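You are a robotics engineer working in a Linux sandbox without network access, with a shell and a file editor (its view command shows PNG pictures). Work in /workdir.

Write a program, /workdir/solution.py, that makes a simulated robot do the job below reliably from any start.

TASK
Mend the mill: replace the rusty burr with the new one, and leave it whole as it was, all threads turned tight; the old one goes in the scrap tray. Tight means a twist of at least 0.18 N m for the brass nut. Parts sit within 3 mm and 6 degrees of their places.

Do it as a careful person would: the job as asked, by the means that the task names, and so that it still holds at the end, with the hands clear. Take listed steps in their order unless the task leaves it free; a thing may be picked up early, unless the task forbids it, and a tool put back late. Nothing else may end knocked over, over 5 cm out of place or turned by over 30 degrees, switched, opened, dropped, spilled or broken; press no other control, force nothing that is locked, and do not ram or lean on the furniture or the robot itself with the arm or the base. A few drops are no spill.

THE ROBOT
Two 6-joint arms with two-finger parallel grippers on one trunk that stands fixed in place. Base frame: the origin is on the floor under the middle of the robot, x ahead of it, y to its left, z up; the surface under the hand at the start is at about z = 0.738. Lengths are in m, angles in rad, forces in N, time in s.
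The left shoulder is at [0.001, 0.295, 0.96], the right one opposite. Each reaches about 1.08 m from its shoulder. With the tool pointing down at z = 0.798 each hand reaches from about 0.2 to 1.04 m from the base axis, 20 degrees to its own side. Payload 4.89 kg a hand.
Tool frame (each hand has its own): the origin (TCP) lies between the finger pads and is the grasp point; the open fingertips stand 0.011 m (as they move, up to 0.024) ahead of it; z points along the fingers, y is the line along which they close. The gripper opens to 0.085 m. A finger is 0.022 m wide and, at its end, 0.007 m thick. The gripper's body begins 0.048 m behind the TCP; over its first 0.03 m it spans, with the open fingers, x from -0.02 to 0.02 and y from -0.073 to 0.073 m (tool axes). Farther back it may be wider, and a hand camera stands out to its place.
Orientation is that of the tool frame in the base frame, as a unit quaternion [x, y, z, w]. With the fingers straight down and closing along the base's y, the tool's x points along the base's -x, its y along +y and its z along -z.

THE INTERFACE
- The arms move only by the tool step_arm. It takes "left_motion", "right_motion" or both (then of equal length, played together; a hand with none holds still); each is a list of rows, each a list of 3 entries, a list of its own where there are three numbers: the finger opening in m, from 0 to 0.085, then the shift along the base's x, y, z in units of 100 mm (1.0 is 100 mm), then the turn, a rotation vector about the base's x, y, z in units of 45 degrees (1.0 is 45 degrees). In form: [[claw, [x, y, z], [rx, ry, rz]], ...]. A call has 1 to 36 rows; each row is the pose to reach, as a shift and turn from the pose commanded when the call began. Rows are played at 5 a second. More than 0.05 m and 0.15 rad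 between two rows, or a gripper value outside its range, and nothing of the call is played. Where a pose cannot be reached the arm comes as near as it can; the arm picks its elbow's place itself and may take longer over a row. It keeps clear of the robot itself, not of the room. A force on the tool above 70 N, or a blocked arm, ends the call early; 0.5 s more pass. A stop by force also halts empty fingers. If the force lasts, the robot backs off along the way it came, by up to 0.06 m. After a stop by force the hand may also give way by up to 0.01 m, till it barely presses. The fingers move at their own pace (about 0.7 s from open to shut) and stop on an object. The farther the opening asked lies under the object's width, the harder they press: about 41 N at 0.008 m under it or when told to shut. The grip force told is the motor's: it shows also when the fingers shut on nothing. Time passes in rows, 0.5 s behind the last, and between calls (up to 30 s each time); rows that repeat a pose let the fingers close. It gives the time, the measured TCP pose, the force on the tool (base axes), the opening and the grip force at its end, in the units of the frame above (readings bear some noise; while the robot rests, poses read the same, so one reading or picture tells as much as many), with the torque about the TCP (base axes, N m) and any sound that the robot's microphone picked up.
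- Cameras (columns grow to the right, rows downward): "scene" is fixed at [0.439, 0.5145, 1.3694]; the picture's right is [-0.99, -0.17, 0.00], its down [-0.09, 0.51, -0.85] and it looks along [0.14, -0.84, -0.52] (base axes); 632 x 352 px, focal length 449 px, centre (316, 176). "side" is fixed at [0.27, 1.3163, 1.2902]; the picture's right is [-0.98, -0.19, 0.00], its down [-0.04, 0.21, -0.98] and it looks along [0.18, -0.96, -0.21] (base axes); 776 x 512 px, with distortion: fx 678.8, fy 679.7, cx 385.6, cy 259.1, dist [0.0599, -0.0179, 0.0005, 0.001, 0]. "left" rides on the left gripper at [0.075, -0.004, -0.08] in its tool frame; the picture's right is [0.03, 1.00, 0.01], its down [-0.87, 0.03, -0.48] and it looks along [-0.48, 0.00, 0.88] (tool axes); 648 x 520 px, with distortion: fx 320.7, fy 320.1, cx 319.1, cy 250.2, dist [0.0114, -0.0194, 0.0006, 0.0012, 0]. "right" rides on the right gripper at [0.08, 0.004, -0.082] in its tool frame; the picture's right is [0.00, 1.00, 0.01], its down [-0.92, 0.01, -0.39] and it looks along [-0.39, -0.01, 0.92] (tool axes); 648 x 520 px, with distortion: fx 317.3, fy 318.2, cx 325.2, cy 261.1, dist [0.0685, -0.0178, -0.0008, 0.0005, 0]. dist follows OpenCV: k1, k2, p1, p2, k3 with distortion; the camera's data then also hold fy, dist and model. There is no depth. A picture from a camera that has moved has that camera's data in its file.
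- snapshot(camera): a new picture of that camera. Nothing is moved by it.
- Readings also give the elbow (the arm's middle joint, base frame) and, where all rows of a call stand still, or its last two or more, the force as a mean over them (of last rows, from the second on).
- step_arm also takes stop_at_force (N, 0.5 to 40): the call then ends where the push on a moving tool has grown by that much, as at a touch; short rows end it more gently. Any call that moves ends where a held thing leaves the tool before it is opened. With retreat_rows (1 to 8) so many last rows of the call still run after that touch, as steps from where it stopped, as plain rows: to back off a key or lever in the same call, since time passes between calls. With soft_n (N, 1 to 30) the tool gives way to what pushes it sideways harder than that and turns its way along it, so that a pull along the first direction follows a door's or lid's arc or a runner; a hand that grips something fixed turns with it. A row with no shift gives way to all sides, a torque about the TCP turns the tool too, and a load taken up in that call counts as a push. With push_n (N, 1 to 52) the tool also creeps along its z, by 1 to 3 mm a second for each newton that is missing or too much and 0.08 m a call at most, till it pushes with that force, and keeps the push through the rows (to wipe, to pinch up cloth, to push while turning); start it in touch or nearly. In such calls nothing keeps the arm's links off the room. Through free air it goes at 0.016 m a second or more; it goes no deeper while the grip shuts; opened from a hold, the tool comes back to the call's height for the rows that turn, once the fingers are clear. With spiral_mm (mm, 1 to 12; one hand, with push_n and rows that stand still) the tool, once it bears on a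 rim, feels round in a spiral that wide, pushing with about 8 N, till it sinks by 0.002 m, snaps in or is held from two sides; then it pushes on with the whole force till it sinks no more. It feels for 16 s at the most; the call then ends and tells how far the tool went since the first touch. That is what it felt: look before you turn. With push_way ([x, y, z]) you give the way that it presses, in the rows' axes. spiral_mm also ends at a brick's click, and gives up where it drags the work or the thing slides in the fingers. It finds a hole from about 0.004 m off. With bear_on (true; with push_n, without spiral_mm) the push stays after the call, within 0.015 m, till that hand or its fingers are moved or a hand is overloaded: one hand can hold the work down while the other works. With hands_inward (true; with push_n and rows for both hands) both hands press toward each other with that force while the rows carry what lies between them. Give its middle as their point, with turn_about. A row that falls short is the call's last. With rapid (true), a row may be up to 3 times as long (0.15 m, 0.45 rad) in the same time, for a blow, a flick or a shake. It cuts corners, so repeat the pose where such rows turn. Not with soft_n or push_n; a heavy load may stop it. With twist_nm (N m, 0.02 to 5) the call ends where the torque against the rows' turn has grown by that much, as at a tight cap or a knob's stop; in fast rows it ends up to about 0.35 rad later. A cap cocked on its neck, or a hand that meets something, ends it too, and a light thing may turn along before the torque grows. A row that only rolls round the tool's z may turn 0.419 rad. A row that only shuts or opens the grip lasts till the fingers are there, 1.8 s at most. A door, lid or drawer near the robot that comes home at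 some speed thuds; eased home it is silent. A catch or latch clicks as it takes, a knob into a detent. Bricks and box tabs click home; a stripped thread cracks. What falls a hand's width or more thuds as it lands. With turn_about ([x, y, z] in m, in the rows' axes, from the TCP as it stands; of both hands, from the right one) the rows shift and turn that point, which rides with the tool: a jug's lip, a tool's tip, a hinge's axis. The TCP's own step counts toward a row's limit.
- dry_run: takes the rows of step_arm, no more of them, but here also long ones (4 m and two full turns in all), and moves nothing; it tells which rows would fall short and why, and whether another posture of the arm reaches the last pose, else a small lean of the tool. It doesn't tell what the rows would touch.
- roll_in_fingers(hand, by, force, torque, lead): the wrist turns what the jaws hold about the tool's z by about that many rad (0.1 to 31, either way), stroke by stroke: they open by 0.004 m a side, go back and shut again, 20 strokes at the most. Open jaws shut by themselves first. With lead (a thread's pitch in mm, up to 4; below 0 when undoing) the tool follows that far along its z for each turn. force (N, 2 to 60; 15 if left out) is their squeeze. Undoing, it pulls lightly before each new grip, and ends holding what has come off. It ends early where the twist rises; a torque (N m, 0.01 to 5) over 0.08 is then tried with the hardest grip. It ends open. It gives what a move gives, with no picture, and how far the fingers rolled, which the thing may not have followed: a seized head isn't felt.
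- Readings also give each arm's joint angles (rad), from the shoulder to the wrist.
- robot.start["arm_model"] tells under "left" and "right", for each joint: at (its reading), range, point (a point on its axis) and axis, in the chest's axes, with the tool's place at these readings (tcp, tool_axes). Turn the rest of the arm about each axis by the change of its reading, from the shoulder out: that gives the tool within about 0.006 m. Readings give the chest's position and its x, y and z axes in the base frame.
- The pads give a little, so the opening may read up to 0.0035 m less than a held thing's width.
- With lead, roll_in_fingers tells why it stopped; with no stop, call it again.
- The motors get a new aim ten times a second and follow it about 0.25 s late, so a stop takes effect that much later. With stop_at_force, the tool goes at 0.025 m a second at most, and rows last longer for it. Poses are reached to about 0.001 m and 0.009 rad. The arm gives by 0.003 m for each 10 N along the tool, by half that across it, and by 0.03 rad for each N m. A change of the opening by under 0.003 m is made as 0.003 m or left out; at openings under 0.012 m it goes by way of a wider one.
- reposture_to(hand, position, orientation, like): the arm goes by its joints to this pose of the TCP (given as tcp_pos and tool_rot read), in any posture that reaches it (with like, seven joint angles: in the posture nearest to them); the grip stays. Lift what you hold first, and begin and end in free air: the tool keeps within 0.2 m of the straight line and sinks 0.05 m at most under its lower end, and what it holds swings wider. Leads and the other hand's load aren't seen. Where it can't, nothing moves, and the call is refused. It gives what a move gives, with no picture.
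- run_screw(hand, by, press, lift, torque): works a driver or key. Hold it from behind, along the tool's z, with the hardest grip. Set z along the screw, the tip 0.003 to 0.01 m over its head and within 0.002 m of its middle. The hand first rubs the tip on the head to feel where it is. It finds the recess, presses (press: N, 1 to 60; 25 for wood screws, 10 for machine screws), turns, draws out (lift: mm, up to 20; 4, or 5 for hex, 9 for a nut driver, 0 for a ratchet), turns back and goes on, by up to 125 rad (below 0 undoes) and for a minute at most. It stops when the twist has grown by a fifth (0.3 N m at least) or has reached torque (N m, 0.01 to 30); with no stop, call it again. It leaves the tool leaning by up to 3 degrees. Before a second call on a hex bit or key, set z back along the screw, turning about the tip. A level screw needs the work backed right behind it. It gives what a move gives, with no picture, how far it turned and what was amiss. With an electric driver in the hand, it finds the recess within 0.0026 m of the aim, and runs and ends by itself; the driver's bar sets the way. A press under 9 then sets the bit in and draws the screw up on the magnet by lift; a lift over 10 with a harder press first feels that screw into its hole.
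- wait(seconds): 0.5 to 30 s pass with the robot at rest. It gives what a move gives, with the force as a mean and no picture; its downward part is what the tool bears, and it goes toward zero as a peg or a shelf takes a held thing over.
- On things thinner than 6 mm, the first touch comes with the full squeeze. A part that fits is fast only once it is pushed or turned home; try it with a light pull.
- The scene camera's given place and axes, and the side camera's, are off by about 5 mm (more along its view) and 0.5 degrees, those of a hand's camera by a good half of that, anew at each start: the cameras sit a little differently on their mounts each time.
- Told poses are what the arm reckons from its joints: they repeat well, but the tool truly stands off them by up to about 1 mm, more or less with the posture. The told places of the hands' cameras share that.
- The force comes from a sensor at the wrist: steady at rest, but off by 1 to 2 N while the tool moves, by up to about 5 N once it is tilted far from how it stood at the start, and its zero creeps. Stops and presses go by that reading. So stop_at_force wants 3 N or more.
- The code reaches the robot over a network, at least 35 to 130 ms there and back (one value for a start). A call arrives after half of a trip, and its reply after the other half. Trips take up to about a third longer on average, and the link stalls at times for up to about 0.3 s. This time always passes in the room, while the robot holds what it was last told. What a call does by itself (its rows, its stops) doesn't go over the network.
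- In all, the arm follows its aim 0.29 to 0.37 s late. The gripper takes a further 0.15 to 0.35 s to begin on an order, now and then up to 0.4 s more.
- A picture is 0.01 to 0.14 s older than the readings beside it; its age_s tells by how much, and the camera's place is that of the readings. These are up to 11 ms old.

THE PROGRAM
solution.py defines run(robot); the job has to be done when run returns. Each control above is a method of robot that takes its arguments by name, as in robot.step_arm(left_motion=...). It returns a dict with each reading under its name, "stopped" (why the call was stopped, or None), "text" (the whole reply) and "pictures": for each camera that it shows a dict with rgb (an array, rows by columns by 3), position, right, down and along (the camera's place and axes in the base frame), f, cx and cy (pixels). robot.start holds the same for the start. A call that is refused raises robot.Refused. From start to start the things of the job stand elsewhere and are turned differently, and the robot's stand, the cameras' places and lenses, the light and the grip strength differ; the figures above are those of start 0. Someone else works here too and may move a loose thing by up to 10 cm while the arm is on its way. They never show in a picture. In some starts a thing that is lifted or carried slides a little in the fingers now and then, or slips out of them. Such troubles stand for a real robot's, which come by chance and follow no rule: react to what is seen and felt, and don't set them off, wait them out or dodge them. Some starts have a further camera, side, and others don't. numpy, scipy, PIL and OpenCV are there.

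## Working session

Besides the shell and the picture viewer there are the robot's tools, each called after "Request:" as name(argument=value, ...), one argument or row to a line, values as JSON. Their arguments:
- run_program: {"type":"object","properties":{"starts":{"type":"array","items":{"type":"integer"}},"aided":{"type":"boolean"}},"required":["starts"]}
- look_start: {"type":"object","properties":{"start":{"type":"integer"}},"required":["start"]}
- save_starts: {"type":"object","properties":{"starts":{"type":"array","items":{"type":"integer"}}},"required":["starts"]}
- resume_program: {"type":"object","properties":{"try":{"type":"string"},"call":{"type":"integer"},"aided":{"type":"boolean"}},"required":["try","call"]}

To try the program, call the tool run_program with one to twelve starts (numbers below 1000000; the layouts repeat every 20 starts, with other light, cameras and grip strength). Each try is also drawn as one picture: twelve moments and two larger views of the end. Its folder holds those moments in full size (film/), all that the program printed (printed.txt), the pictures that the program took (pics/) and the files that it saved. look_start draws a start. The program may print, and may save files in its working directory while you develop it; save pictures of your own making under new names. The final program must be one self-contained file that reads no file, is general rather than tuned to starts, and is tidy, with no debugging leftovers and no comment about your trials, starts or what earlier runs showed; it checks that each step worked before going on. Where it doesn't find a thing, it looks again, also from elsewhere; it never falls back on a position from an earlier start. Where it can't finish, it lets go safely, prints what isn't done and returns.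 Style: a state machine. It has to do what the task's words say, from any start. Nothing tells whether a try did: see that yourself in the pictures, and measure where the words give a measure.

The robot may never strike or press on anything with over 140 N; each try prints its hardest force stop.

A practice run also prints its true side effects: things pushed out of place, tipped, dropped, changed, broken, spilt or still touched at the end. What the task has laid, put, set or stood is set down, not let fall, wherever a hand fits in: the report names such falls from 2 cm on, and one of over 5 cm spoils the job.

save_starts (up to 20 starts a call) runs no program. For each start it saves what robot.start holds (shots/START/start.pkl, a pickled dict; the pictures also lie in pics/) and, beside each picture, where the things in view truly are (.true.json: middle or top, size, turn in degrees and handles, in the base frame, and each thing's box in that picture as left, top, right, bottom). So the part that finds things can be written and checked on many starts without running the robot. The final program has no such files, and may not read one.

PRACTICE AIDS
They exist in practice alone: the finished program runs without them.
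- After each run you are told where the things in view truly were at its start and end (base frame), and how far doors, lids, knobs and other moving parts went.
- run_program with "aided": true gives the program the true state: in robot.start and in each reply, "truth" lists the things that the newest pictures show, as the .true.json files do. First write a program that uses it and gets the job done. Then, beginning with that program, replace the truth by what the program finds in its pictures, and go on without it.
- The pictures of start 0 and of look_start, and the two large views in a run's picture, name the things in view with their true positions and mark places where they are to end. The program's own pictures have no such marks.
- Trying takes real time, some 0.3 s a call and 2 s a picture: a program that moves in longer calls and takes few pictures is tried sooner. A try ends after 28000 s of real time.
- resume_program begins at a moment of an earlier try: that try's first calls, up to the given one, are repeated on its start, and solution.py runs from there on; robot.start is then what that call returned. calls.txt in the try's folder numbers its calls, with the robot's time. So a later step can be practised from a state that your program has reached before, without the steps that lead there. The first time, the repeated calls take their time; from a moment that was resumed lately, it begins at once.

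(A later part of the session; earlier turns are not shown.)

Request:
run_program(
  starts=[105,108,110,112,116,117,118,119,120,121,122,123],
)

```text
start 105: the program ran to its end; ended at 896 s after 411 calls; force stops 0; side effects: none; picture: runs/020_start105/film.png
truly, at the start (base frame, m): new burr middle [0.447, 0.151, 0.753], turned 135.0 degrees; hopper middle [0.657, 0.136, 0.842], turned -79.0 degrees; iron crank middle [0.665, 0.094, 0.894], turned -79.0 degrees; brass nut middle [0.657, 0.136, 0.897], turned -79.0 degrees; rusty burr middle [0.657, 0.136, 0.827], turned -79.0 degrees; scrap tray top [0.737, -0.15, 0.739], turned -95.0 degrees; scrap tray middle [0.737, -0.15, 0.749], turned -95.0 degrees
truly, at the end (base frame, m): new burr middle [0.657, 0.136, 0.827], turned -19.0 degrees; hopper middle [0.657, 0.136, 0.842], turned -79.0 degrees; iron crank middle [0.665, 0.094, 0.894], turned -79.0 degrees; brass nut middle [0.657, 0.136, 0.897], turned 17.0 degrees; rusty burr middle [0.739, -0.151, 0.757], turned -109.0 degrees; scrap tray top [0.737, -0.15, 0.739], turned -95.0 degrees
pick, crank: it is no longer where it was
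park, crank: it slipped out of the fingers
fit, crank: it slipped out of the fingers
The mill is mended and the rusty burr is in the scrap tray.

start 108: the program ran to its end; ended at 1070 s after 520 calls; force stops 0; side effects: none; picture: runs/020_start108/film.png
truly, at the start (base frame, m): new burr middle [0.703, -0.023, 0.764], turned 33.0 degrees; hopper middle [0.607, -0.224, 0.854], turned -105.0 degrees; iron crank middle [0.596, -0.266, 0.906], turned -105.0 degrees; brass nut middle [0.607, -0.224, 0.91], turned -15.0 degrees; rusty burr middle [0.607, -0.224, 0.839], turned -105.0 degrees; scrap tray top [0.573, -0.543, 0.749], turned -117.0 degrees; scrap tray middle [0.573, -0.543, 0.759], turned -117.0 degrees; leaflet middle [0.842, -0.422, 0.872], turned -106.0 degrees
truly, at the end (base frame, m): 
park, crank: it slipped out of the fingers
fit, new burr: it slipped out of the fingers
turn_up, crank: it slipped out of the fingers
fit, brass nut: it slipped out of the fingers
pick_out, brass nut: the hand met something
pick_out, brass nut: the hand met something
pick_out, brass nut: the hand met something
pick_out, brass nut: the hand met something
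pick_out, brass nut: the hand met something
pick_out, brass nut: the hand met something
pick_out, brass nut: the hand met something
pick_out, brass nut: the hand met something
pick_out, brass nut: the hand met something
pick_out, brass nut: the hand met something
pick_out, brass nut: the hand met something
pick_out, brass nut: the hand met something
pick_out, brass nut: the hand met something
Not finished: the brass nut is not on the mill; the nut has not been tightened.

start 110: the program ran to its end; ended at 842 s after 377 calls; force stops 0; side effects: none; picture: runs/020_start110/film.png
truly, at the start (base frame, m): new burr middle [0.549, 0.226, 0.767], turned 22.0 degrees; hopper middle [0.685, -0.04, 0.856], turned -95.0 degrees; iron crank middle [0.681, -0.083, 0.907], turned -95.0 degrees; brass nut middle [0.685, -0.04, 0.91], turned -95.0 degrees; rusty burr middle [0.685, -0.04, 0.841], turned -95.0 degrees; scrap tray top [0.708, -0.362, 0.754], turned -112.0 degrees; scrap tray middle [0.708, -0.362, 0.764], turned -112.0 degrees
truly, at the end (base frame, m): new burr middle [0.685, -0.04, 0.841], turned 25.0 degrees; hopper middle [0.685, -0.04, 0.856], turned -95.0 degrees; iron crank middle [0.681, -0.083, 0.907], turned -95.0 degrees; brass nut middle [0.685, -0.04, 0.91], turned 131.0 degrees; rusty burr middle [0.71, -0.363, 0.772], turned -121.0 degrees; scrap tray top [0.708, -0.362, 0.754], turned -112.0 degrees
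fit, crank: it slipped out of the fingers
The mill is mended and the rusty burr is in the scrap tray.

start 112: the program ran to its end; ended at 560 s after 270 calls; force stops 0; side effects: none; picture: runs/020_start112/film.png
truly, at the start (base frame, m): new burr middle [0.618, 0.198, 0.762], turned 9.0 degrees; hopper middle [0.538, -0.007, 0.851], turned -95.0 degrees; iron crank middle [0.534, -0.051, 0.901], turned -95.0 degrees; brass nut middle [0.538, -0.007, 0.909], turned 154.0 degrees; rusty burr middle [0.538, -0.007, 0.836], turned -95.0 degrees; scrap tray top [0.539, -0.31, 0.747], turned -102.0 degrees; scrap tray middle [0.539, -0.31, 0.757], turned -102.0 degrees
truly, at the end (base frame, m): new burr middle [0.538, -0.007, 0.836], turned 26.0 degrees; hopper middle [0.538, -0.007, 0.851], turned -94.0 degrees; iron crank middle [0.534, -0.05, 0.903], turned -95.0 degrees; brass nut middle [0.538, -0.007, 0.907], turned 40.0 degrees; rusty burr middle [0.541, -0.311, 0.765], turned -123.0 degrees; scrap tray top [0.539, -0.31, 0.747], turned -102.0 degrees; scrap tray middle [0.539, -0.31, 0.757], turned -102.0 degrees
The mill is mended and the rusty burr is in the scrap tray.

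start 116: the program ran to its end; ended at 631 s after 315 calls; force stops 0; side effects: none; picture: runs/020_start116/film.png
truly, at the start (base frame, m): new burr middle [0.501, -0.05, 0.76], turned 7.0 degrees; hopper middle [0.569, -0.207, 0.848], turned -103.0 degrees; iron crank middle [0.559, -0.248, 0.898], turned -103.0 degrees; brass nut middle [0.569, -0.207, 0.902], turned -103.0 degrees; rusty burr middle [0.569, -0.207, 0.833], turned -103.0 degrees; scrap tray top [0.532, -0.507, 0.747], turned -100.0 degrees; scrap tray middle [0.532, -0.507, 0.758], turned -100.0 degrees
truly, at the end (base frame, m): new burr middle [0.569, -0.206, 0.833], turned 17.0 degrees; hopper middle [0.568, -0.206, 0.848], turned -103.0 degrees; iron crank middle [0.559, -0.247, 0.898], turned -104.0 degrees; brass nut middle [0.569, -0.207, 0.902], turned 157.0 degrees; rusty burr middle [0.535, -0.507, 0.765], turned -132.0 degrees; scrap tray top [0.532, -0.507, 0.747], turned -100.0 degrees; scrap tray middle [0.532, -0.507, 0.758], turned -100.0 degrees
The mill is mended and the rusty burr is in the scrap tray.

start 117: the program ran to its end; ended at 714 s after 358 calls; force stops 0; side effects: none; picture: runs/020_start117/film.png
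truly, at the start (base frame, m): new burr middle [0.577, 0.004, 0.748], turned -136.0 degrees; hopper middle [0.546, -0.114, 0.839], turned -101.0 degrees; iron crank middle [0.538, -0.157, 0.892], turned -101.0 degrees; brass nut middle [0.546, -0.114, 0.895], turned -101.0 degrees; rusty burr middle [0.546, -0.114, 0.824], turned -101.0 degrees; scrap tray top [0.562, -0.403, 0.734], turned -121.0 degrees; scrap tray middle [0.562, -0.403, 0.744], turned -121.0 degrees; coffee bean bag middle [0.838, -0.707, 0.833], turned -152.0 degrees; leaflet middle [0.768, -0.06, 0.873], turned -111.0 degrees
truly, at the end (base frame, m): new burr middle [0.547, -0.114, 0.824], turned -101.0 degrees; hopper middle [0.547, -0.114, 0.839], turned -101.0 degrees; iron crank middle [0.538, -0.157, 0.892], turned -101.0 degrees; brass nut middle [0.546, -0.114, 0.895], turned 15.0 degrees; rusty burr middle [0.564, -0.403, 0.752], turned -134.0 degrees; scrap tray top [0.562, -0.403, 0.734], turned -121.0 degrees; scrap tray middle [0.562, -0.403, 0.744], turned -121.0 degrees
fit, new burr: it slipped out of the fingers
fit, brass nut: it slipped out of the fingers
The mill is mended and the rusty burr is in the scrap tray.

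start 118: the program ran to its end; ended at 1097 s after 525 calls; force stops 0; side effects: none; picture: runs/020_start118/film.png
truly, at the start (base frame, m): new burr middle [0.626, 0.076, 0.752], turned -96.0 degrees; hopper middle [0.532, -0.09, 0.84], turned -89.0 degrees; iron crank middle [0.533, -0.133, 0.889], turned -89.0 degrees; brass nut middle [0.532, -0.09, 0.895], turned -22.0 degrees; rusty burr middle [0.532, -0.09, 0.825], turned -89.0 degrees; scrap tray top [0.576, -0.365, 0.738], turned -108.0 degrees; scrap tray middle [0.576, -0.365, 0.748], turned -108.0 degrees
truly, at the end (base frame, m): new burr middle [0.532, -0.09, 0.825], turned -89.0 degrees; hopper middle [0.532, -0.09, 0.84], turned -90.0 degrees; iron crank middle [0.533, -0.132, 0.891], turned -90.0 degrees; brass nut middle [0.532, -0.09, 0.894], turned -70.0 degrees; rusty burr middle [0.578, -0.365, 0.756], turned -115.0 degrees; scrap tray top [0.576, -0.365, 0.738], turned -108.0 degrees; scrap tray middle [0.576, -0.365, 0.748], turned -108.0 degrees
park, brass nut: it slipped out of the fingers
fit, hopper: it slipped out of the fingers
turn_up, brass nut: it slipped out of the fingers
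turn_up, brass nut: it slipped out of the fingers
turn_up, brass nut: it slipped out of the fingers
The mill is mended and the rusty burr is in the scrap tray.

start 119: the program ran to its end; ended at 636 s after 288 calls; force stops 0; side effects: none; picture: runs/020_start119/film.png
truly, at the start (base frame, m): new burr middle [0.605, 0.199, 0.762], turned -152.0 degrees; hopper middle [0.657, 0.052, 0.851], turned -79.0 degrees; iron crank middle [0.665, 0.009, 0.903], turned -79.0 degrees; brass nut middle [0.657, 0.052, 0.907], turned -79.0 degrees; rusty burr middle [0.657, 0.052, 0.836], turned -79.0 degrees; scrap tray top [0.747, -0.233, 0.747], turned -87.0 degrees; scrap tray middle [0.747, -0.233, 0.757], turned -87.0 degrees
truly, at the end (base frame, m): new burr middle [0.657, 0.052, 0.836], turned -138.0 degrees; hopper middle [0.657, 0.052, 0.851], turned -79.0 degrees; iron crank middle [0.665, 0.009, 0.903], turned -79.0 degrees; brass nut middle [0.657, 0.052, 0.907], turned 11.0 degrees; rusty burr middle [0.75, -0.234, 0.766], turned -101.0 degrees; scrap tray top [0.747, -0.233, 0.747], turned -87.0 degrees
The mill is mended and the rusty burr is in the scrap tray.

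start 120: the program ran to its end; ended at 810 s after 374 calls; force stops 0; side effects: none; picture: runs/020_start120/film.png
truly, at the start (base frame, m): new burr middle [0.679, -0.006, 0.756], turned 97.0 degrees; hopper middle [0.587, -0.115, 0.845], turned -105.0 degrees; iron crank middle [0.577, -0.157, 0.896], turned -105.0 degrees; brass nut middle [0.587, -0.115, 0.9], turned -105.0 degrees; rusty burr middle [0.587, -0.115, 0.83], turned -105.0 degrees; scrap tray top [0.544, -0.423, 0.742], turned -89.0 degrees; scrap tray middle [0.544, -0.423, 0.752], turned -89.0 degrees; leaflet middle [0.832, -0.236, 0.88], turned -108.0 degrees
truly, at the end (base frame, m): new burr middle [0.587, -0.115, 0.83], turned -164.0 degrees; hopper middle [0.588, -0.115, 0.845], turned -105.0 degrees; iron crank middle [0.577, -0.157, 0.896], turned -105.0 degrees; brass nut middle [0.587, -0.115, 0.9], turned 161.0 degrees; rusty burr middle [0.545, -0.425, 0.76], turned -137.0 degrees; scrap tray top [0.544, -0.423, 0.742], turned -89.0 degrees; scrap tray middle [0.544, -0.423, 0.752], turned -89.0 degrees
pick, crank: it is no longer where it was
pick_out, crank: it is no longer where it was
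fit, crank: it slipped out of the fingers
The mill is mended and the rusty burr is in the scrap tray.

start 121: the program ran to its end; ended at 1230 s after 583 calls; force stops 0; side effects: none; picture: runs/020_start121/film.png
truly, at the start (base frame, m): new burr middle [0.702, 0.249, 0.765], turned -160.0 degrees; hopper middle [0.645, 0.004, 0.858], turned -88.0 degrees; iron crank middle [0.647, -0.04, 0.911], turned -88.0 degrees; brass nut middle [0.645, 0.004, 0.915], turned -88.0 degrees; rusty burr middle [0.645, 0.004, 0.842], turned -88.0 degrees; scrap tray top [0.698, -0.274, 0.751], turned -103.0 degrees
truly, at the end (base frame, m): new burr middle [0.645, 0.004, 0.842], turned -148.0 degrees; hopper middle [0.645, 0.004, 0.858], turned -88.0 degrees; iron crank middle [0.647, -0.041, 0.909], turned -88.0 degrees; brass nut middle [0.524, -0.395, 0.76], turned 76.0 degrees; rusty burr middle [0.7, -0.274, 0.769], turned -119.0 degrees; scrap tray top [0.698, -0.274, 0.751], turned -103.0 degrees
fit, brass nut: it slipped out of the fingers
pick_out, brass nut: it is no longer where it was
pick_out, brass nut: it is no longer where it was
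pick_out, brass nut: it is not between the fingers
pick_out, brass nut: it is not between the fingers
pick_out, brass nut: it is no longer where it was
pick_out, brass nut: it is no longer where it was
pick_out, brass nut: the fingers did not close on it
pick_out, brass nut: it is not between the fingers
pick_out, brass nut: it is not between the fingers
pick_out, brass nut: it is not between the fingers
Not finished: the brass nut is not on the mill; the nut has not been tightened.

start 122: the program ran to its end; ended at 610 s after 293 calls; force stops 0; side effects: none; picture: runs/020_start122/film.png
truly, at the start (base frame, m): new burr middle [0.523, 0.098, 0.759], turned 69.0 degrees; hopper middle [0.516, -0.124, 0.85], turned -96.0 degrees; iron crank middle [0.511, -0.169, 0.902], turned -96.0 degrees; brass nut middle [0.516, -0.125, 0.91], turned -28.0 degrees; rusty burr middle [0.516, -0.125, 0.835], turned -96.0 degrees; scrap tray top [0.524, -0.439, 0.744], turned -76.0 degrees; scrap tray middle [0.524, -0.439, 0.753], turned -76.0 degrees
truly, at the end (base frame, m): new burr middle [0.516, -0.125, 0.835], turned 24.0 degrees; hopper middle [0.516, -0.125, 0.85], turned -96.0 degrees; iron crank middle [0.511, -0.169, 0.904], turned -96.0 degrees; brass nut middle [0.516, -0.125, 0.907], turned 32.0 degrees; rusty burr middle [0.526, -0.44, 0.762], turned -138.0 degrees; scrap tray top [0.524, -0.439, 0.744], turned -76.0 degrees; scrap tray middle [0.524, -0.439, 0.753], turned -76.0 degrees
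The mill is mended and the rusty burr is in the scrap tray.

start 123: the program ran to its end; ended at 670 s after 317 calls; force stops 0; side effects: none; picture: runs/020_start123/film.png
truly, at the start (base frame, m): new burr middle [0.473, 0.137, 0.763], turned 53.0 degrees; hopper middle [0.542, -0.047, 0.852], turned -91.0 degrees; iron crank middle [0.542, -0.09, 0.903], turned -91.0 degrees; brass nut middle [0.542, -0.047, 0.907], turned -91.0 degrees; rusty burr middle [0.542, -0.047, 0.837], turned -91.0 degrees; scrap tray top [0.596, -0.335, 0.75], turned -108.0 degrees; scrap tray middle [0.596, -0.335, 0.761], turned -108.0 degrees
truly, at the end (base frame, m): new burr middle [0.542, -0.047, 0.837], turned 29.0 degrees; hopper middle [0.543, -0.047, 0.852], turned -91.0 degrees; iron crank middle [0.542, -0.09, 0.903], turned -91.0 degrees; brass nut middle [0.542, -0.047, 0.907], turned 170.0 degrees; rusty burr middle [0.599, -0.336, 0.768], turned -125.0 degrees; scrap tray top [0.596, -0.335, 0.75], turned -108.0 degrees; scrap tray middle [0.596, -0.335, 0.761], turned -108.0 degrees
pick, hopper: it is no longer where it was
The mill is mended and the rusty burr is in the scrap tray.
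```

```bash
cd /workdir && ls && cat src/g_job.py
```

```text
dev
pics
runs
shots
solution.py
src
start0
v


# ---------------------------------------------------------------- the job

ROUGH_TABLE = 0.738
BOX_HEIGHT, BOX_HALF, SHAFT_TIP, MILL_TOP, NUT_HEIGHT, TRAY_FLOOR = 74, 62, 88, 104, 17, 4  # mm
LEAD = 1.25 * MM * Hand.SWING / np.pi  # how far one stroke of the wrist drives the nut
TIGHT, TIGHT_ENOUGH = 0.33, 0.24       # N m
SEEN = 0.3                             # least agreement of a part's edges with the pictures
TRIES = 14                             # visits of one state for one part
TOPPLED = 0.5                          # tilt from which a part no longer stands
LEAN_IN, LEAN_OUT = -0.26, 1.0         # the hand's pitch as it takes a toppled part, and as it stands it up

Grip = namedtuple("Grip", "tcp yaw pitch width")


class Job:
    """The state machine. Each state is a method that returns the next one."""

    def __init__(self, robot):
        self.robot = robot
        self.right, self.left = Hand(robot, "right"), Hand(robot, "left")
        self.hand = self.right
        self.mill = self.tray = self.grid = None
        self.bare = None         # the grid's cells of table top that were seen bare
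        self.top = None          # those, and the cells under the things of the job
        self.clutter = None      # points that the foreign things are taken to stay under
        self.stack = list(WORN)  # the parts on the shaft, from the bottom up
        self.due_off = RUSTY     # the part down to which the mill is to be taken apart
        self.where = {}          # each part's pose as last seen
        self.part = None         # the part being dealt with
        self.hold = None         # its pose in the tool frame
        self.scrapped = self.tight = False
        self.swerves = itertools.cycle((0, 0.6, -0.6))  # so that a second search is not like the first

    def run(self):
        state, visits = self.find_mill, Counter()
        while state:
            visits[state, self.part] += state != self.choose
            if visits[state, self.part] > TRIES:
                return self.give_up()
            try:
                state = state()
            except (Trouble, self.robot.Refused) as trouble:
                print(f"{state.__name__}, {self.part.name if self.part else 'mill'}: {trouble}")
                state = self.recover
        print("The mill is mended and the rusty burr is in the scrap tray.")

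    # ------------------------------------------------------------ what is where

    @property
    def table(self):
        return self.level(-BOX_HEIGHT)

    def level(self, height):
        return self.mill.pos[2] + height * self.mill.unit

    def cruise(self, part=None):
        """The height at which the fingers, and a part in them, pass over the mill."""
        return self.level(MILL_TOP + 14 + (part.grip if part else 0)) + TIP

    def seat(self, part):
        return replace(self.mill, shape=part.shape, pos=at(self.mill.pos, self.level(part.seat)))

    def surroundings(self):
        """The mill, the tray and all parts but the one being dealt with."""
        parts = [body for part, body in self.where.items() if part is not self.part]
        return [self.mill, replace(self.mill, shape=FITTINGS), self.tray] + parts

    def on_mill(self, points):
        return abs(self.mill.local(points)[..., :2]).max(-1) < BOX_HALF

    def is_next(self, part):
        """Whether the part belongs right on top of those on the shaft."""
        return (MENDED if self.scrapped else WORN)[len(self.stack):][:1] == [part]

    def loose_parts(self):
        """The parts that are yet to be put in their places, in that order."""
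        return [RUSTY] * (not self.scrapped) + MENDED[len(self.stack):]

    def clearance(self, tcp, yaw, pitch, opening):
        """How close the hand comes to the things around it at a pose; below zero where it would hit them."""
        things = np.concatenate([body.hull for body in self.surroundings()] + [self.clutter])
        things = (things - tcp) @ attitude(yaw, pitch).as_matrix() / MM
        boxes = np.array(finger_boxes(opening) + PALM_CAMERA_WRIST)
        return min(np.maximum(low - things, things - high).max(1).min() for low, high in boxes) * MM

    def held(self):
        hand = self.hand
        return replace(self.hold, pos=hand.pos + hand.rot.apply(self.hold.pos), rot=hand.rot * self.hold.rot)

    def note_hold(self, body):
        back = self.hand.rot.inv()
        self.hold = replace(body, pos=back.apply(body.pos - self.hand.pos), rot=back * body.rot)

    def tool_for(self, pos, yaw, pitch=0.0):
        """Where the TCP must be for the held part's foot to be at pos."""
        return pos - attitude(yaw, pitch).apply(self.hold.pos)

    def fitting_yaw(self, turn, point):
        """The tool's yaw that turns a part as on the mill, if it is gripped at the given turn."""
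        period = 2 * np.pi if self.part is BOWL else self.part.period
        return self.hand.wound(self.mill.yaw + turn, point, period)

    # ------------------------------------------------------------ looking

    def look_from(self, point, yaw):
        hand = self.hand
        point = hand.within_reach(point)
        hand.travel(point, hand.wound(yaw, point), claw=None if hand.held_width else 0.085)
        return hand.look()

    def overviews(self):
        """Pictures of the table from one place after another around the mill."""
        ahead = self.mill.yaw + np.pi / 2 + next(self.swerves)
        for right, back, turn in ((140, -90, 0), (-160, -90, 0), (-150, 40, -1.2), (150, 40, 1.2), (-330, -60, 0), (330, -60, 0)):
            yield self.look_from(at(self.mill.world([right, back, 0]), self.table + 0.34), ahead + turn)

    def recognise(self, view, body, radius, turns=(0,)):
        """The part near the pose at which it is expected, or None."""
        others = self.surroundings()
        body = search([view], [body.moved(turn=turn * UP) for turn in turns], sideways(radius), others)
        body = refine([view], body, others=others)
        return body if score([view], body, others) > SEEN else None

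    def on_shaft(self, view, part, others):
        """The part as it sits on the shaft, at whatever height and turn, or None. A loose crank sags."""
        seat, rots = self.seat(part), part.lies[0].rots
        sags = (0, 0.04, 0.08) if part is HANDLE else (0,)
        heights = np.arange(-1, SHAFT_TIP - part.seat + 2, 0.5)[:, None] * seat.unit * UP
        guesses = [replace(seat, rot=seat.rot * rot * Rot.from_rotvec([0, sag, 0])) for rot in rots for sag in sags]
        body = search([view], guesses, heights, others)
        sagging = [np.r_[0, 0, 0, body.rot.apply([0, 1, 0])]] * (part is HANDLE)
        body = refine([view], body, np.array([*np.eye(6)[[2, 5]], *sagging]), others)
        return body if score([view], refine([view], body, SLIDE, others, (1.0,)), others) > SEEN else None

    def sightings(self, lie, views, centre, half):
        """Where the pictures show the patch of a part that lies this way at the height of centre."""
        unit, tipped = self.mill.unit, lie.rots[0]
        z = centre[2] + unit * (tipped.apply(lie.mark)[2] - tipped.apply(self.part.shape.hull)[:, 2].min())
        others, found = self.surroundings(), []
        known, off_top = np.concatenate([body.hull for body in others]), self.grid.room(~self.top)
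        for clarity, spot in spots(views, lie.tone, z, lie.radius * unit, centre, half):
            borne = self.grid.read(off_top, spot) < 0.015 and self.on_mill(spot) == (centre[2] > self.table + 0.03)
            if borne and np.linalg.norm(known - spot, axis=1).min() > 7 * MM and any(view.shows(spot, others) for view in views):
                found.append((clarity, spot))
        return found

    def likely_places(self, views):
        """From each picture in turn, the two clearest new places on the table or the mill where the part may lie."""
        named = []
        for view in views:
            seen = [(clarity, at(spot, z)) for z, half in ((self.table, 0.6), (self.level(0), 0.15))
                    for clarity, spot in self.sightings(self.part.lies[1], [view], at(self.mill.pos, z), half)]
            places = [place for clarity, place in sorted(seen, key=lambda sighting: -sighting[0])
                      if clarity > 0.12 and self.hands_for(place) and all(apart(place, other) > 0.03 for other in named)]
            named += places[:2]
            yield from places[:2]

    def match_lie(self, lie, views, spot):
        """The pose that lies this way with its patch at the spot and fits the pictures best, with its agreement."""
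        others, unit = self.surroundings(), self.mill.unit
        views = sorted((view for view in views if view.shows(spot, others)), key=lambda view: np.linalg.norm(view.eye - spot))[:3]
        guesses = [Body(self.part.shape, spot - unit * rot.apply(lie.mark), rot, unit) for rot in lie.rots]
        body = search(views, guesses, sideways((5 + lie.radius / 4) * MM, MM), others)
        body = refine(views, body, others=others)
        if body.on_side and self.part is not HANDLE:
            rolled = [body.moved(turn=roll * body.axis) for roll in np.arange(0, self.part.period, 0.08)]
            body = refine(views, search(views, rolled, sideways(0), others), others=others, reaches=(1.5, 1.0))
        return score(views, body, others), body

    def examine(self, place):
        """Look closely from three sides at what lies at a place; the part's pose, or None if it is not the part."""
        self.use_hand_for(place)
        hand = self.hand
        yaws = hand.middle_yaw(place) + np.array([-2.1, 0, 2.1])
        low = np.arange(place[2] + TIP + 0.035 + 2 * self.part.lies[1].radius * MM, self.cruise(), 0.02)
        z = next((z for z in low if min(self.clearance(at(place, z), yaw, 0, 0.085) for yaw in ANY_TURN) > 0.015),
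                 self.cruise() + place[2] - self.table)
        hand.travel(at(place, max(z, self.cruise())), yaws[0])
        views = [self.look_from(at(place, z), yaw) for yaw in yaws]
        fits = [self.match_lie(lie, views, spot) for lie in self.part.lies for _, spot in self.sightings(lie, views, place, 0.1)[:1]]
        agreement, body = max(fits, key=lambda fit: fit[0], default=(0, None))
        if body:
            propped = refine(views, body, ANY_WAY, self.surroundings())
            if score(views, propped, self.surroundings()) > max(1.25 * agreement, SEEN):
                return propped
        return body if agreement > SEEN else None

    def see_tray(self, views, near):
        """The blue tray, or None."""
        grid = Grid(near, 0.55, 3 * MM)
        layers, covered = np.array([grid.paint(view, blue, self.table + 0.02) for view in views]).swapaxes(0, 1)
        patches, _ = ndimage.label((layers * covered).sum(0) > 0.5 * np.maximum(covered.sum(0), 1))
        on_table = self.grid.room(~self.bare) < 0.1
        for patch in np.argsort(-np.bincount(patches.ravel())[1:])[:3] + 1:
            centre, size, turn = cv2.minAreaRect(grid.points[patches == patch][:, :2].astype(np.float32))
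            if 0.08 < min(size) and max(size) < 0.22 and self.grid.read(on_table, at(centre, 0)):
                return Body(tray_walls(*size), at(centre, self.table + TRAY_FLOOR * MM), spin(np.radians(turn)))
        return None

    def follow_tray(self):
        """Go over the tray, wherever it is by now."""
        for _ in range(5):
            last = self.tray.pos
            view = self.look_from(at(last, self.cruise(RUSTY)), self.hand.middle_yaw(last))
            tray = self.see_tray([view], last) or self.see_tray(list(self.overviews()), self.mill.pos)
            self.tray = tray or self.tray
            if tray and apart(tray.pos, last) < 0.015:
                return
        raise Trouble("the scrap tray is not to be seen")

    # ------------------------------------------------------------ states: getting to know the table

    def find_mill(self):
        """Look for the brass hopper, and take its crank's direction as the mill's."""
        self.left.travel(self.left.home, 0)
        views = [View(picture) for picture in self.robot.start["pictures"].values()]
        for y in (-0.1, 0.15, -0.35):
            views.append(self.look_from(np.array([0.5, y, ROUGH_TABLE + 0.39]), 0))
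            for _, spot in spots(views, brass, ROUGH_TABLE + 0.12, 0.045, (0.6, 0), 0.5)[:3]:
                view = self.look_from(at(spot - (0.02, 0, 0), ROUGH_TABLE + 0.36), 0)
                bowl = Body(HOPPER, at(spot, ROUGH_TABLE + BOX_HEIGHT * MM), spin(0))
                bowl = search([view], [replace(bowl, unit=size * MM) for size in (0.92, 0.96, 1, 1.04, 1.08)], sideways(0.03, MM))
                cranks = [replace(bowl, shape=CRANK, pos=bowl.world(HANDLE.seat * UP), rot=spin(turn))
                          for turn in np.radians(range(0, 360, 2))]
                crank = search([view], cranks, sideways(MM, MM))
                bowl = replace(bowl, rot=crank.rot)
                if score([view], bowl, [crank]) > 0.2 and score([view], crank) > 0.15:
                    self.mill = replace(bowl, shape=BOX)
                    return self.measure_mill
        raise Trouble("it is not to be seen")

    def measure_mill(self):
        """Fit the mill and the camera's mount to pictures from all round, and feel for its height."""
        def build(numbers):
            x, y, z, yaw, unit, slack, sag, play = numbers
            self.mill = Body(BOX, np.array([x, y, z]), spin(yaw), unit)
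            crank = self.seat(HANDLE).moved(turn=self.mill.rot.apply([0, sag, play]))
            return [self.seat(BOWL), crank, self.seat(CAP).moved(slack * UP), self.mill]

        def heighten(by):
            numbers[2] += by
            hand.mount[:3] += by * views[0].axes @ UP
            return build(numbers)

        hand, views = self.right, []
        numbers = np.r_[self.mill.pos, self.mill.yaw, self.mill.unit, 0, 0, 0]
        for round_of_views in (((60, -50, 240, 0), (-100, -50, 240, 0)), ((0, 0, 155, -2.1), (0, 0, 155, 0), (0, 0, 155, 2.1))):
            for *place, turn in round_of_views:
                views.append(self.look_from(self.mill.world(place), hand.middle_yaw(self.mill.pos) + turn))
            numbers = adjust(views, build, numbers, [0.02, 0.02, 0.02, 0.1, 0.05 * MM, 2 * MM, 0.05, 0.05])
            bodies = heighten(-hand.mount[:3] @ views[0].axes @ UP)  # pictures cannot tell the camera's height
            if min(score(views, body, bodies) for body in bodies[:3]) < SEEN:
                self.mill = None
                raise Trouble("the pictures of it do not agree")
        top = bodies[2].world(NUT_HEIGHT * UP) + TIP * UP
        hand.fly(top + 0.02 * UP, hand.middle_yaw(top), claw=0.0)
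        if not hand.feel(top - 0.015 * UP, force=5, step=MM):
            raise Trouble("the fingers did not meet the nut")
        self.where = dict(zip(WORN[1:], heighten(hand.pos[2] - top[2])))
        self.where[RUSTY] = self.seat(RUSTY)
< truncated lines 273-404 >
...f.proper_grips(body), 0.018)
        if room < MM and part not in self.stack:
            return self.pick_out
        self.straddle(grip, 0.018)
        hand.grip(grip.width)
        self.note_hold(self.where[part])
        if body.tilt > TOPPLED:
            return self.turn_up
        turned = self.fitting_yaw(hand.yaw - self.held().yaw, self.mill.pos) - hand.middle_yaw(self.mill.pos)
        fitting = self.is_next(part) and abs(turned) < hand.SWING
        if part in self.stack:
            self.draw_off()
        if hand is self.left:
            return self.park
        return self.scrap if part is RUSTY else self.fit if fitting else self.park

    def pick_out(self):
        """Take a hemmed-in part by any grip; if there is none, move its neighbour away first."""
        body = self.where[self.part]
        grip, room = self.best_grip(body, self.rough_grips(body), 0.01)
        gaps = {part: apart(other.hull, body.middle).min() for part, other in self.where.items()
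                if part in self.loose_parts() and part is not self.part}
        if room < 0 and min(gaps.values(), default=1) < 0.05:
            self.part = min(gaps, key=gaps.get)
            return self.pick
        if not grip:
            raise Trouble("there is no room for the fingers")
        self.straddle(grip, 0.01)
        self.hand.grip(grip.width - 4 * MM, slack=8 * MM)
        self.note_hold(self.where[self.part])
        return self.turn_up

    def draw_off(self):
        """Lift the held part until it is clear of the shaft."""
        hand = self.hand
        if hand.feel(hand.aim + (self.level(SHAFT_TIP + 6) - self.held().pos[2]) * UP, force=20, step=0.004):
            raise Trouble("it sticks on the shaft")
        self.stack = [part for part in self.stack if part is not self.part]

    def unscrew(self):
        """Undo the nut stroke by stroke until a light pull lifts it."""
        self.use(self.right)
        hand, width = self.hand, CAP.neck * self.mill.unit
        middle, seated = hand.middle_yaw(self.mill.pos), self.grip_point(self.seat(CAP))
        self.tight = False
        self.straddle(Grip(self.grip_point(self.where[CAP]), middle - hand.SWING, 0, width), 0.012)
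        rise = self.where[CAP].pos[2] - self.level(CAP.seat)
        for _ in range(12):
            hand.grip(width)
            rise = min(rise + LEAD, 9 * MM)
            hand.move(seated + rise * UP)
            hand.move(yaw=middle + hand.SWING, turn=0.3)
            self.note_hold(self.seat(CAP).moved(rise * UP))
            if rise > 6.5 * MM and not hand.move(hand.aim + 0.01 * UP, step=MM, stop_at_force=6):
                self.stack.remove(CAP)
                return self.park
            hand.release(0.01)
            hand.move(seated + rise * UP)
            hand.move(yaw=middle - hand.SWING, turn=0.38)
        raise Trouble("it does not come off")

    # ------------------------------------------------------------ states: putting away

    def free_room(self):
        """Each cell's distance from the nearest thing or edge; zero where the hands do not get."""
        grid, free = self.grid, self.bare.copy()
        for body in self.surroundings():
            free &= ~grid.under(body.hull)
        above = grid.points + (self.cruise(self.part) + 0.06) * UP
        return grid.room(free) * self.right.reaches(above) * self.hand.reaches(above)

    def free_place(self):
        """A place near the mill with bare table around it, for the foot of the held part."""
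        grid, room, lying = self.grid, self.free_room(), self.seat(self.part)
        clear = np.minimum(room, 0.05 + np.min([grid.read(room, grid.points + end) for end in lying.hull[::25] - lying.pos], 0))
        behind = self.mill.local(grid.points)[..., 1] * self.mill.unit
        cost = apart(grid.points, self.mill.pos) - 6 * np.minimum(clear, 0.11) + 2 * np.maximum(behind, 0)
        return at(grid.points.reshape(-1, 3)[cost.argmin()], self.table)

    def turning_place(self):
        """A free place and a yaw at which the hand has room to lean far over."""
        def merit(option):
            place, yaw = option
            gaps = [self.clearance(place + 0.03 * UP, yaw, LEAN_OUT, 0.06), 0.04,
                    apart(hand.forearm_end(place + 0.2 * heading(yaw)), self.mill.pos) - 0.15]
            return 2 * min(gaps) + min(grid.read(room, place), 0.1) - 0.03 * apart(place, self.mill.pos)

        hand, grid, room = self.hand, self.grid, self.free_room()
        good = (room > min(0.06, 0.5 * room.max())) & (apart(grid.points, hand.base) > 0.38)
        options = [(place, yaw) for place in grid.points[::10, ::10][good[::10, ::10]] + self.table * UP
                   for yaw in hand.middle_yaw(place) + np.array([0, -0.7, 0.7, -1.4, 1.4])
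                   if hand.reaches(place + 0.27 * heading(yaw))]
        if not options:
            raise Trouble("there is no room to stand it up")
        return max(options, key=merit)

    def set_down(self, place):
        """Lower the held part until it stands at the place, let go, and see that it stays."""
        hand = self.hand
        tcp = self.tool_for(place, hand.yaw)
        hand.fly(tcp + 0.04 * UP, step=0.025)
        early = hand.feel(tcp + 0.012 * UP, force=8, step=0.005)
        if early or not hand.feel(tcp - 0.01 * UP):
            return False
        body = self.held()
        self.where[self.part] = replace(body, pos=at(body.pos, place[2]), rot=spin(body.yaw))
        hand.release()
        hand.fly(tcp + 0.05 * UP, step=0.02)
        body = self.recognise(hand.look(), self.where[self.part], 0.005, np.linspace(-0.2, 0.2, 5))
        if not body:
            raise Trouble("it is not standing where it was set down")
        self.where[self.part] = body
        return True

    def turn_up(self):
        """Bring a toppled or hemmed-in part to a free place and, if the grip allows, tip it toward standing."""
        hand = self.hand
        place, yaw = self.turning_place()
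        hand.travel(at(place, self.cruise() + hand.pos[2] - TIP - self.held().bottom + 0.03), yaw, hand.pitch)
        hand.fly(at(place, hand.pos[2] + self.table + 0.06 - self.held().bottom), step=0.025)
        if hand.pitch:
            hand.fly(pitch=min(hand.pitch + self.held().tilt, LEAN_OUT), turn=0.08)
        hand.feel(at(hand.aim, self.table + 0.01), step=0.003)
        hand.release(0.024)
        hand.move(hand.aim + 0.08 * UP, step=0.01)
        hand.fly(at(place, self.cruise()), pitch=0)
        return self.find_part

    def park(self):
        hand, place = self.hand, self.free_place()
        yaw = hand.eased(self.fitting_yaw(hand.yaw - self.held().yaw, place), place)
        hand.travel(at(place, self.cruise(self.part)), yaw)
        if self.set_down(place):
            return self.choose
        self.bare &= apart(self.grid.points, place) > 0.03
        return self.park

    def scrap(self):
        """Set the rusty burr down in the middle of the tray."""
        self.follow_tray()
        self.hand.travel(at(self.tray.pos, self.cruise(RUSTY)), self.hand.yaw)
        return self.check_scrap if self.set_down(self.tray.pos) else self.scrap

    def check_scrap(self):
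        self.follow_tray()
        self.scrapped = apart(self.tray.pos, self.where[RUSTY].pos) < 0.04
        return self.choose

    # ------------------------------------------------------------ states: building up

    def check_hold(self):
        """Measure how the part sits in the fingers by now; false if it hangs askew."""
        view, expected = self.hand.look(), self.held()
        guesses = [expected.moved(-slid * MM * UP, turn * UP) for slid in (0, 3, 6) for turn in (-0.1, 0, 0.1)]
        loose = refine([view], search([view], guesses, sideways(3 * MM)), ANY_WAY)
        upright = replace(loose, rot=spin(loose.yaw))
        top = self.part.shape.hull[:, 2].max() * UP
        body = refine([view], upright.moved(loose.world(top) - upright.world(top)), UPRIGHT)
        if body.pos[2] > expected.pos[2] - 1.5 * MM:
            body = refine([view], search([view], [replace(body, pos=expected.pos)], sideways(3 * MM)))
        self.note_hold(body)
        return score([view], body) > SEEN and loose.axis[2] > np.cos(0.07)

    def fit(self):
        """Thread the held part onto the shaft, feeling for the bore and the pins where it catches."""
        hand, part, seat = self.hand, self.part, self.seat(self.part)

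        def aim():
            if part is CAP:
                yaw = hand.middle_yaw(seat.pos) + hand.SWING
            else:
                yaw = self.fitting_yaw(hand.yaw - self.held().yaw, seat.pos)
            return self.tool_for(seat.pos, yaw), yaw

        over_tip = (SHAFT_TIP - part.seat) * seat.unit * UP
        tcp, yaw = aim()
        hand.travel(at(tcp, self.cruise(part)), yaw)
        hand.fly(tcp + over_tip + 0.014 * UP, step=0.01)
        if not self.check_hold():
            return self.park
        tcp, yaw = aim()
        hand.fly(tcp + over_tip + 0.004 * UP, yaw, step=0.005)
        home = 10.5 * MM if part is CAP else 4 * MM
        for attempt, nudge in enumerate(np.radians([0, 1.5, -1.5, 4, -4, 8, -8])):
            if attempt:
                hand.move(at(tcp, hand.pos[2] + 2 * MM), yaw + nudge)
            hand.feel(tcp - 2 * MM * UP, force=8)
            if hand.pos[2] > tcp[2] + home:
                hand.spiral()
                hand.feel(at(hand.pos, tcp[2] - 2 * MM), force=8)
            if hand.pos[2] < tcp[2] + home:
                self.where[part] = seat.moved(max(hand.pos[2] - tcp[2], 0) * UP)
                hand.release(0.012)
                return self.check_fit
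        self.draw_off()
        return self.park

    def check_fit(self):
        hand, part = self.hand, self.part
        hand.travel(at(self.mill.pos, max(self.grip_point(self.seat(part))[2] + 0.03, self.level(SHAFT_TIP))), hand.yaw)
        body = self.on_shaft(hand.look(), part, self.surroundings())
        if not body:
            raise Trouble("it is not to be seen on the shaft")
        return self.note_fitted(body)

    def note_fitted(self, body):
        """Count the part as on the shaft; if it is not down in its place, it has to come off again."""
        part = self.part
        self.where[part] = body
        self.stack.append(part)
        gap, turned = body.pos[2] - self.level(part.seat), wrap(body.yaw - self.mill.yaw, part.period)
        if part is not CAP and (gap > 3 * MM or part is not NEW and abs(turned) > 0.1):
            self.due_off = self.due_off or part
        return self.choose

    def screw(self):
        """Run the nut down stroke by stroke, and then turn it on in small steps until it is tight."""
        hand, width = self.hand, CAP.neck * self.mill.unit
        middle, seated = hand.middle_yaw(self.mill.pos), self.grip_point(self.seat(CAP))
        self.straddle(Grip(self.grip_point(self.where[CAP]), middle + hand.SWING, 0, width), 0.012)
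        rise = self.where[CAP].pos[2] - self.level(CAP.seat)
        for _ in range(14):
            idle = hand.twist
            hand.grip(width)
            rise = max(rise - LEAD, 0)
            hand.move(seated + rise * UP)
            if hand.move(yaw=middle - hand.SWING, turn=0.3 if rise > 2.5 * MM else 0.12, twist_nm=0.12):
                twists = [0, 0]
                while len(twists) < 20 and twists[-1] < TIGHT and hand.yaw > middle - hand.SWING - 0.3:
                    hand.move(yaw=hand.yaw - 0.035)
                    twists.append(hand.twist - idle)
                self.tight = min(twists[-2:]) > TIGHT_ENOUGH or twists[-1] >= TIGHT
            hand.release(0.01)
            if self.tight:
                return self.choose
            hand.move(yaw=middle + hand.SWING, turn=0.38)
        raise Trouble("it does not get tight")

    def inspect(self):
        """See that everything sits as it should, and take the hands away."""
        view = self.look_from(self.mill.world([0, 0, 155]), self.mill.yaw + np.pi / 2)
        for part in MENDED[1:]:
            body = self.on_shaft(view, part, [self.seat(other) for other in MENDED if other is not part])
            if not body or body.pos[2] > self.level(part.seat + 2) or abs(wrap(body.yaw - self.mill.yaw, part.period)) > 0.1:
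                print(f"The {part.name} does not sit right and is taken off again.")
                self.due_off = part
                return self.choose
        self.hand.travel(self.hand.home, 0)
        return None

    # ------------------------------------------------------------ states: when something goes wrong

    def let_go(self):
        """Lower what the hand holds until it bears, open the fingers and rise clear."""
        hand = self.hand
        if hand.held_width:
            hand.feel(at(hand.aim, self.table + TIP), force=8, step=0.004)
        hand.held_width = None
        hand.move(claw=min(max(hand.claw, hand.width + 0.008), 0.085), hold=2)
        hand.move(at(hand.aim, max(hand.aim[2], self.cruise() if self.mill else 0)), hand.eased(hand.yaw, hand.aim), step=0.02)

    def recover(self):
        self.let_go()
        return self.find_part if self.part else self.map_table if self.where else self.find_mill

    def find_part(self):
        """Look for the part on the shaft, and then on the table and the mill from more and more places."""
        part, last, yaw = self.part, self.hand.pos, self.mill.yaw + np.pi / 2
        self.stack = [other for other in self.stack if other is not part]
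        self.where.pop(part, None)
        if self.is_next(part) and self.on_mill(last):
            body = self.on_shaft(self.look_from(self.mill.world([0, 0, 155]), yaw), part, self.surroundings())
            if body:
                return self.note_fitted(body)
        for place in self.likely_places(itertools.chain([self.look_from(at(last, self.table + 0.3), yaw)], self.overviews())):
            body = self.examine(place)
            if body:
                turn = (body.yaw - self.mill.yaw) * (body.tilt < TOPPLED)
                self.where[part] = replace(body, rot=body.rot * spin(wrap(turn, part.period) - turn))
                return self.choose
        if part is NEW or BOWL not in self.stack:
            raise Trouble("it is not to be seen")
        self.due_off = self.due_off or BOWL  # it may have fallen into the hopper
        return self.choose

    def give_up(self):
        try:
            self.let_go()
            self.hand.travel(self.hand.home, 0)
        except (Trouble, self.robot.Refused) as trouble:
            print(f"The hand could not be taken away: {trouble}")
        undone = [f"the {part.name} is not on the mill" for part in MENDED if part not in self.stack]
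        undone += ["the rusty burr is not in the scrap tray"] * (not self.scrapped)
        undone += ["the nut has not been tightened"] * (not self.tight)
        print("Not finished: " + "; ".join(undone or ["the mill did not pass the last look"]) + ".")


def run(robot):
    Job(robot).run()
```

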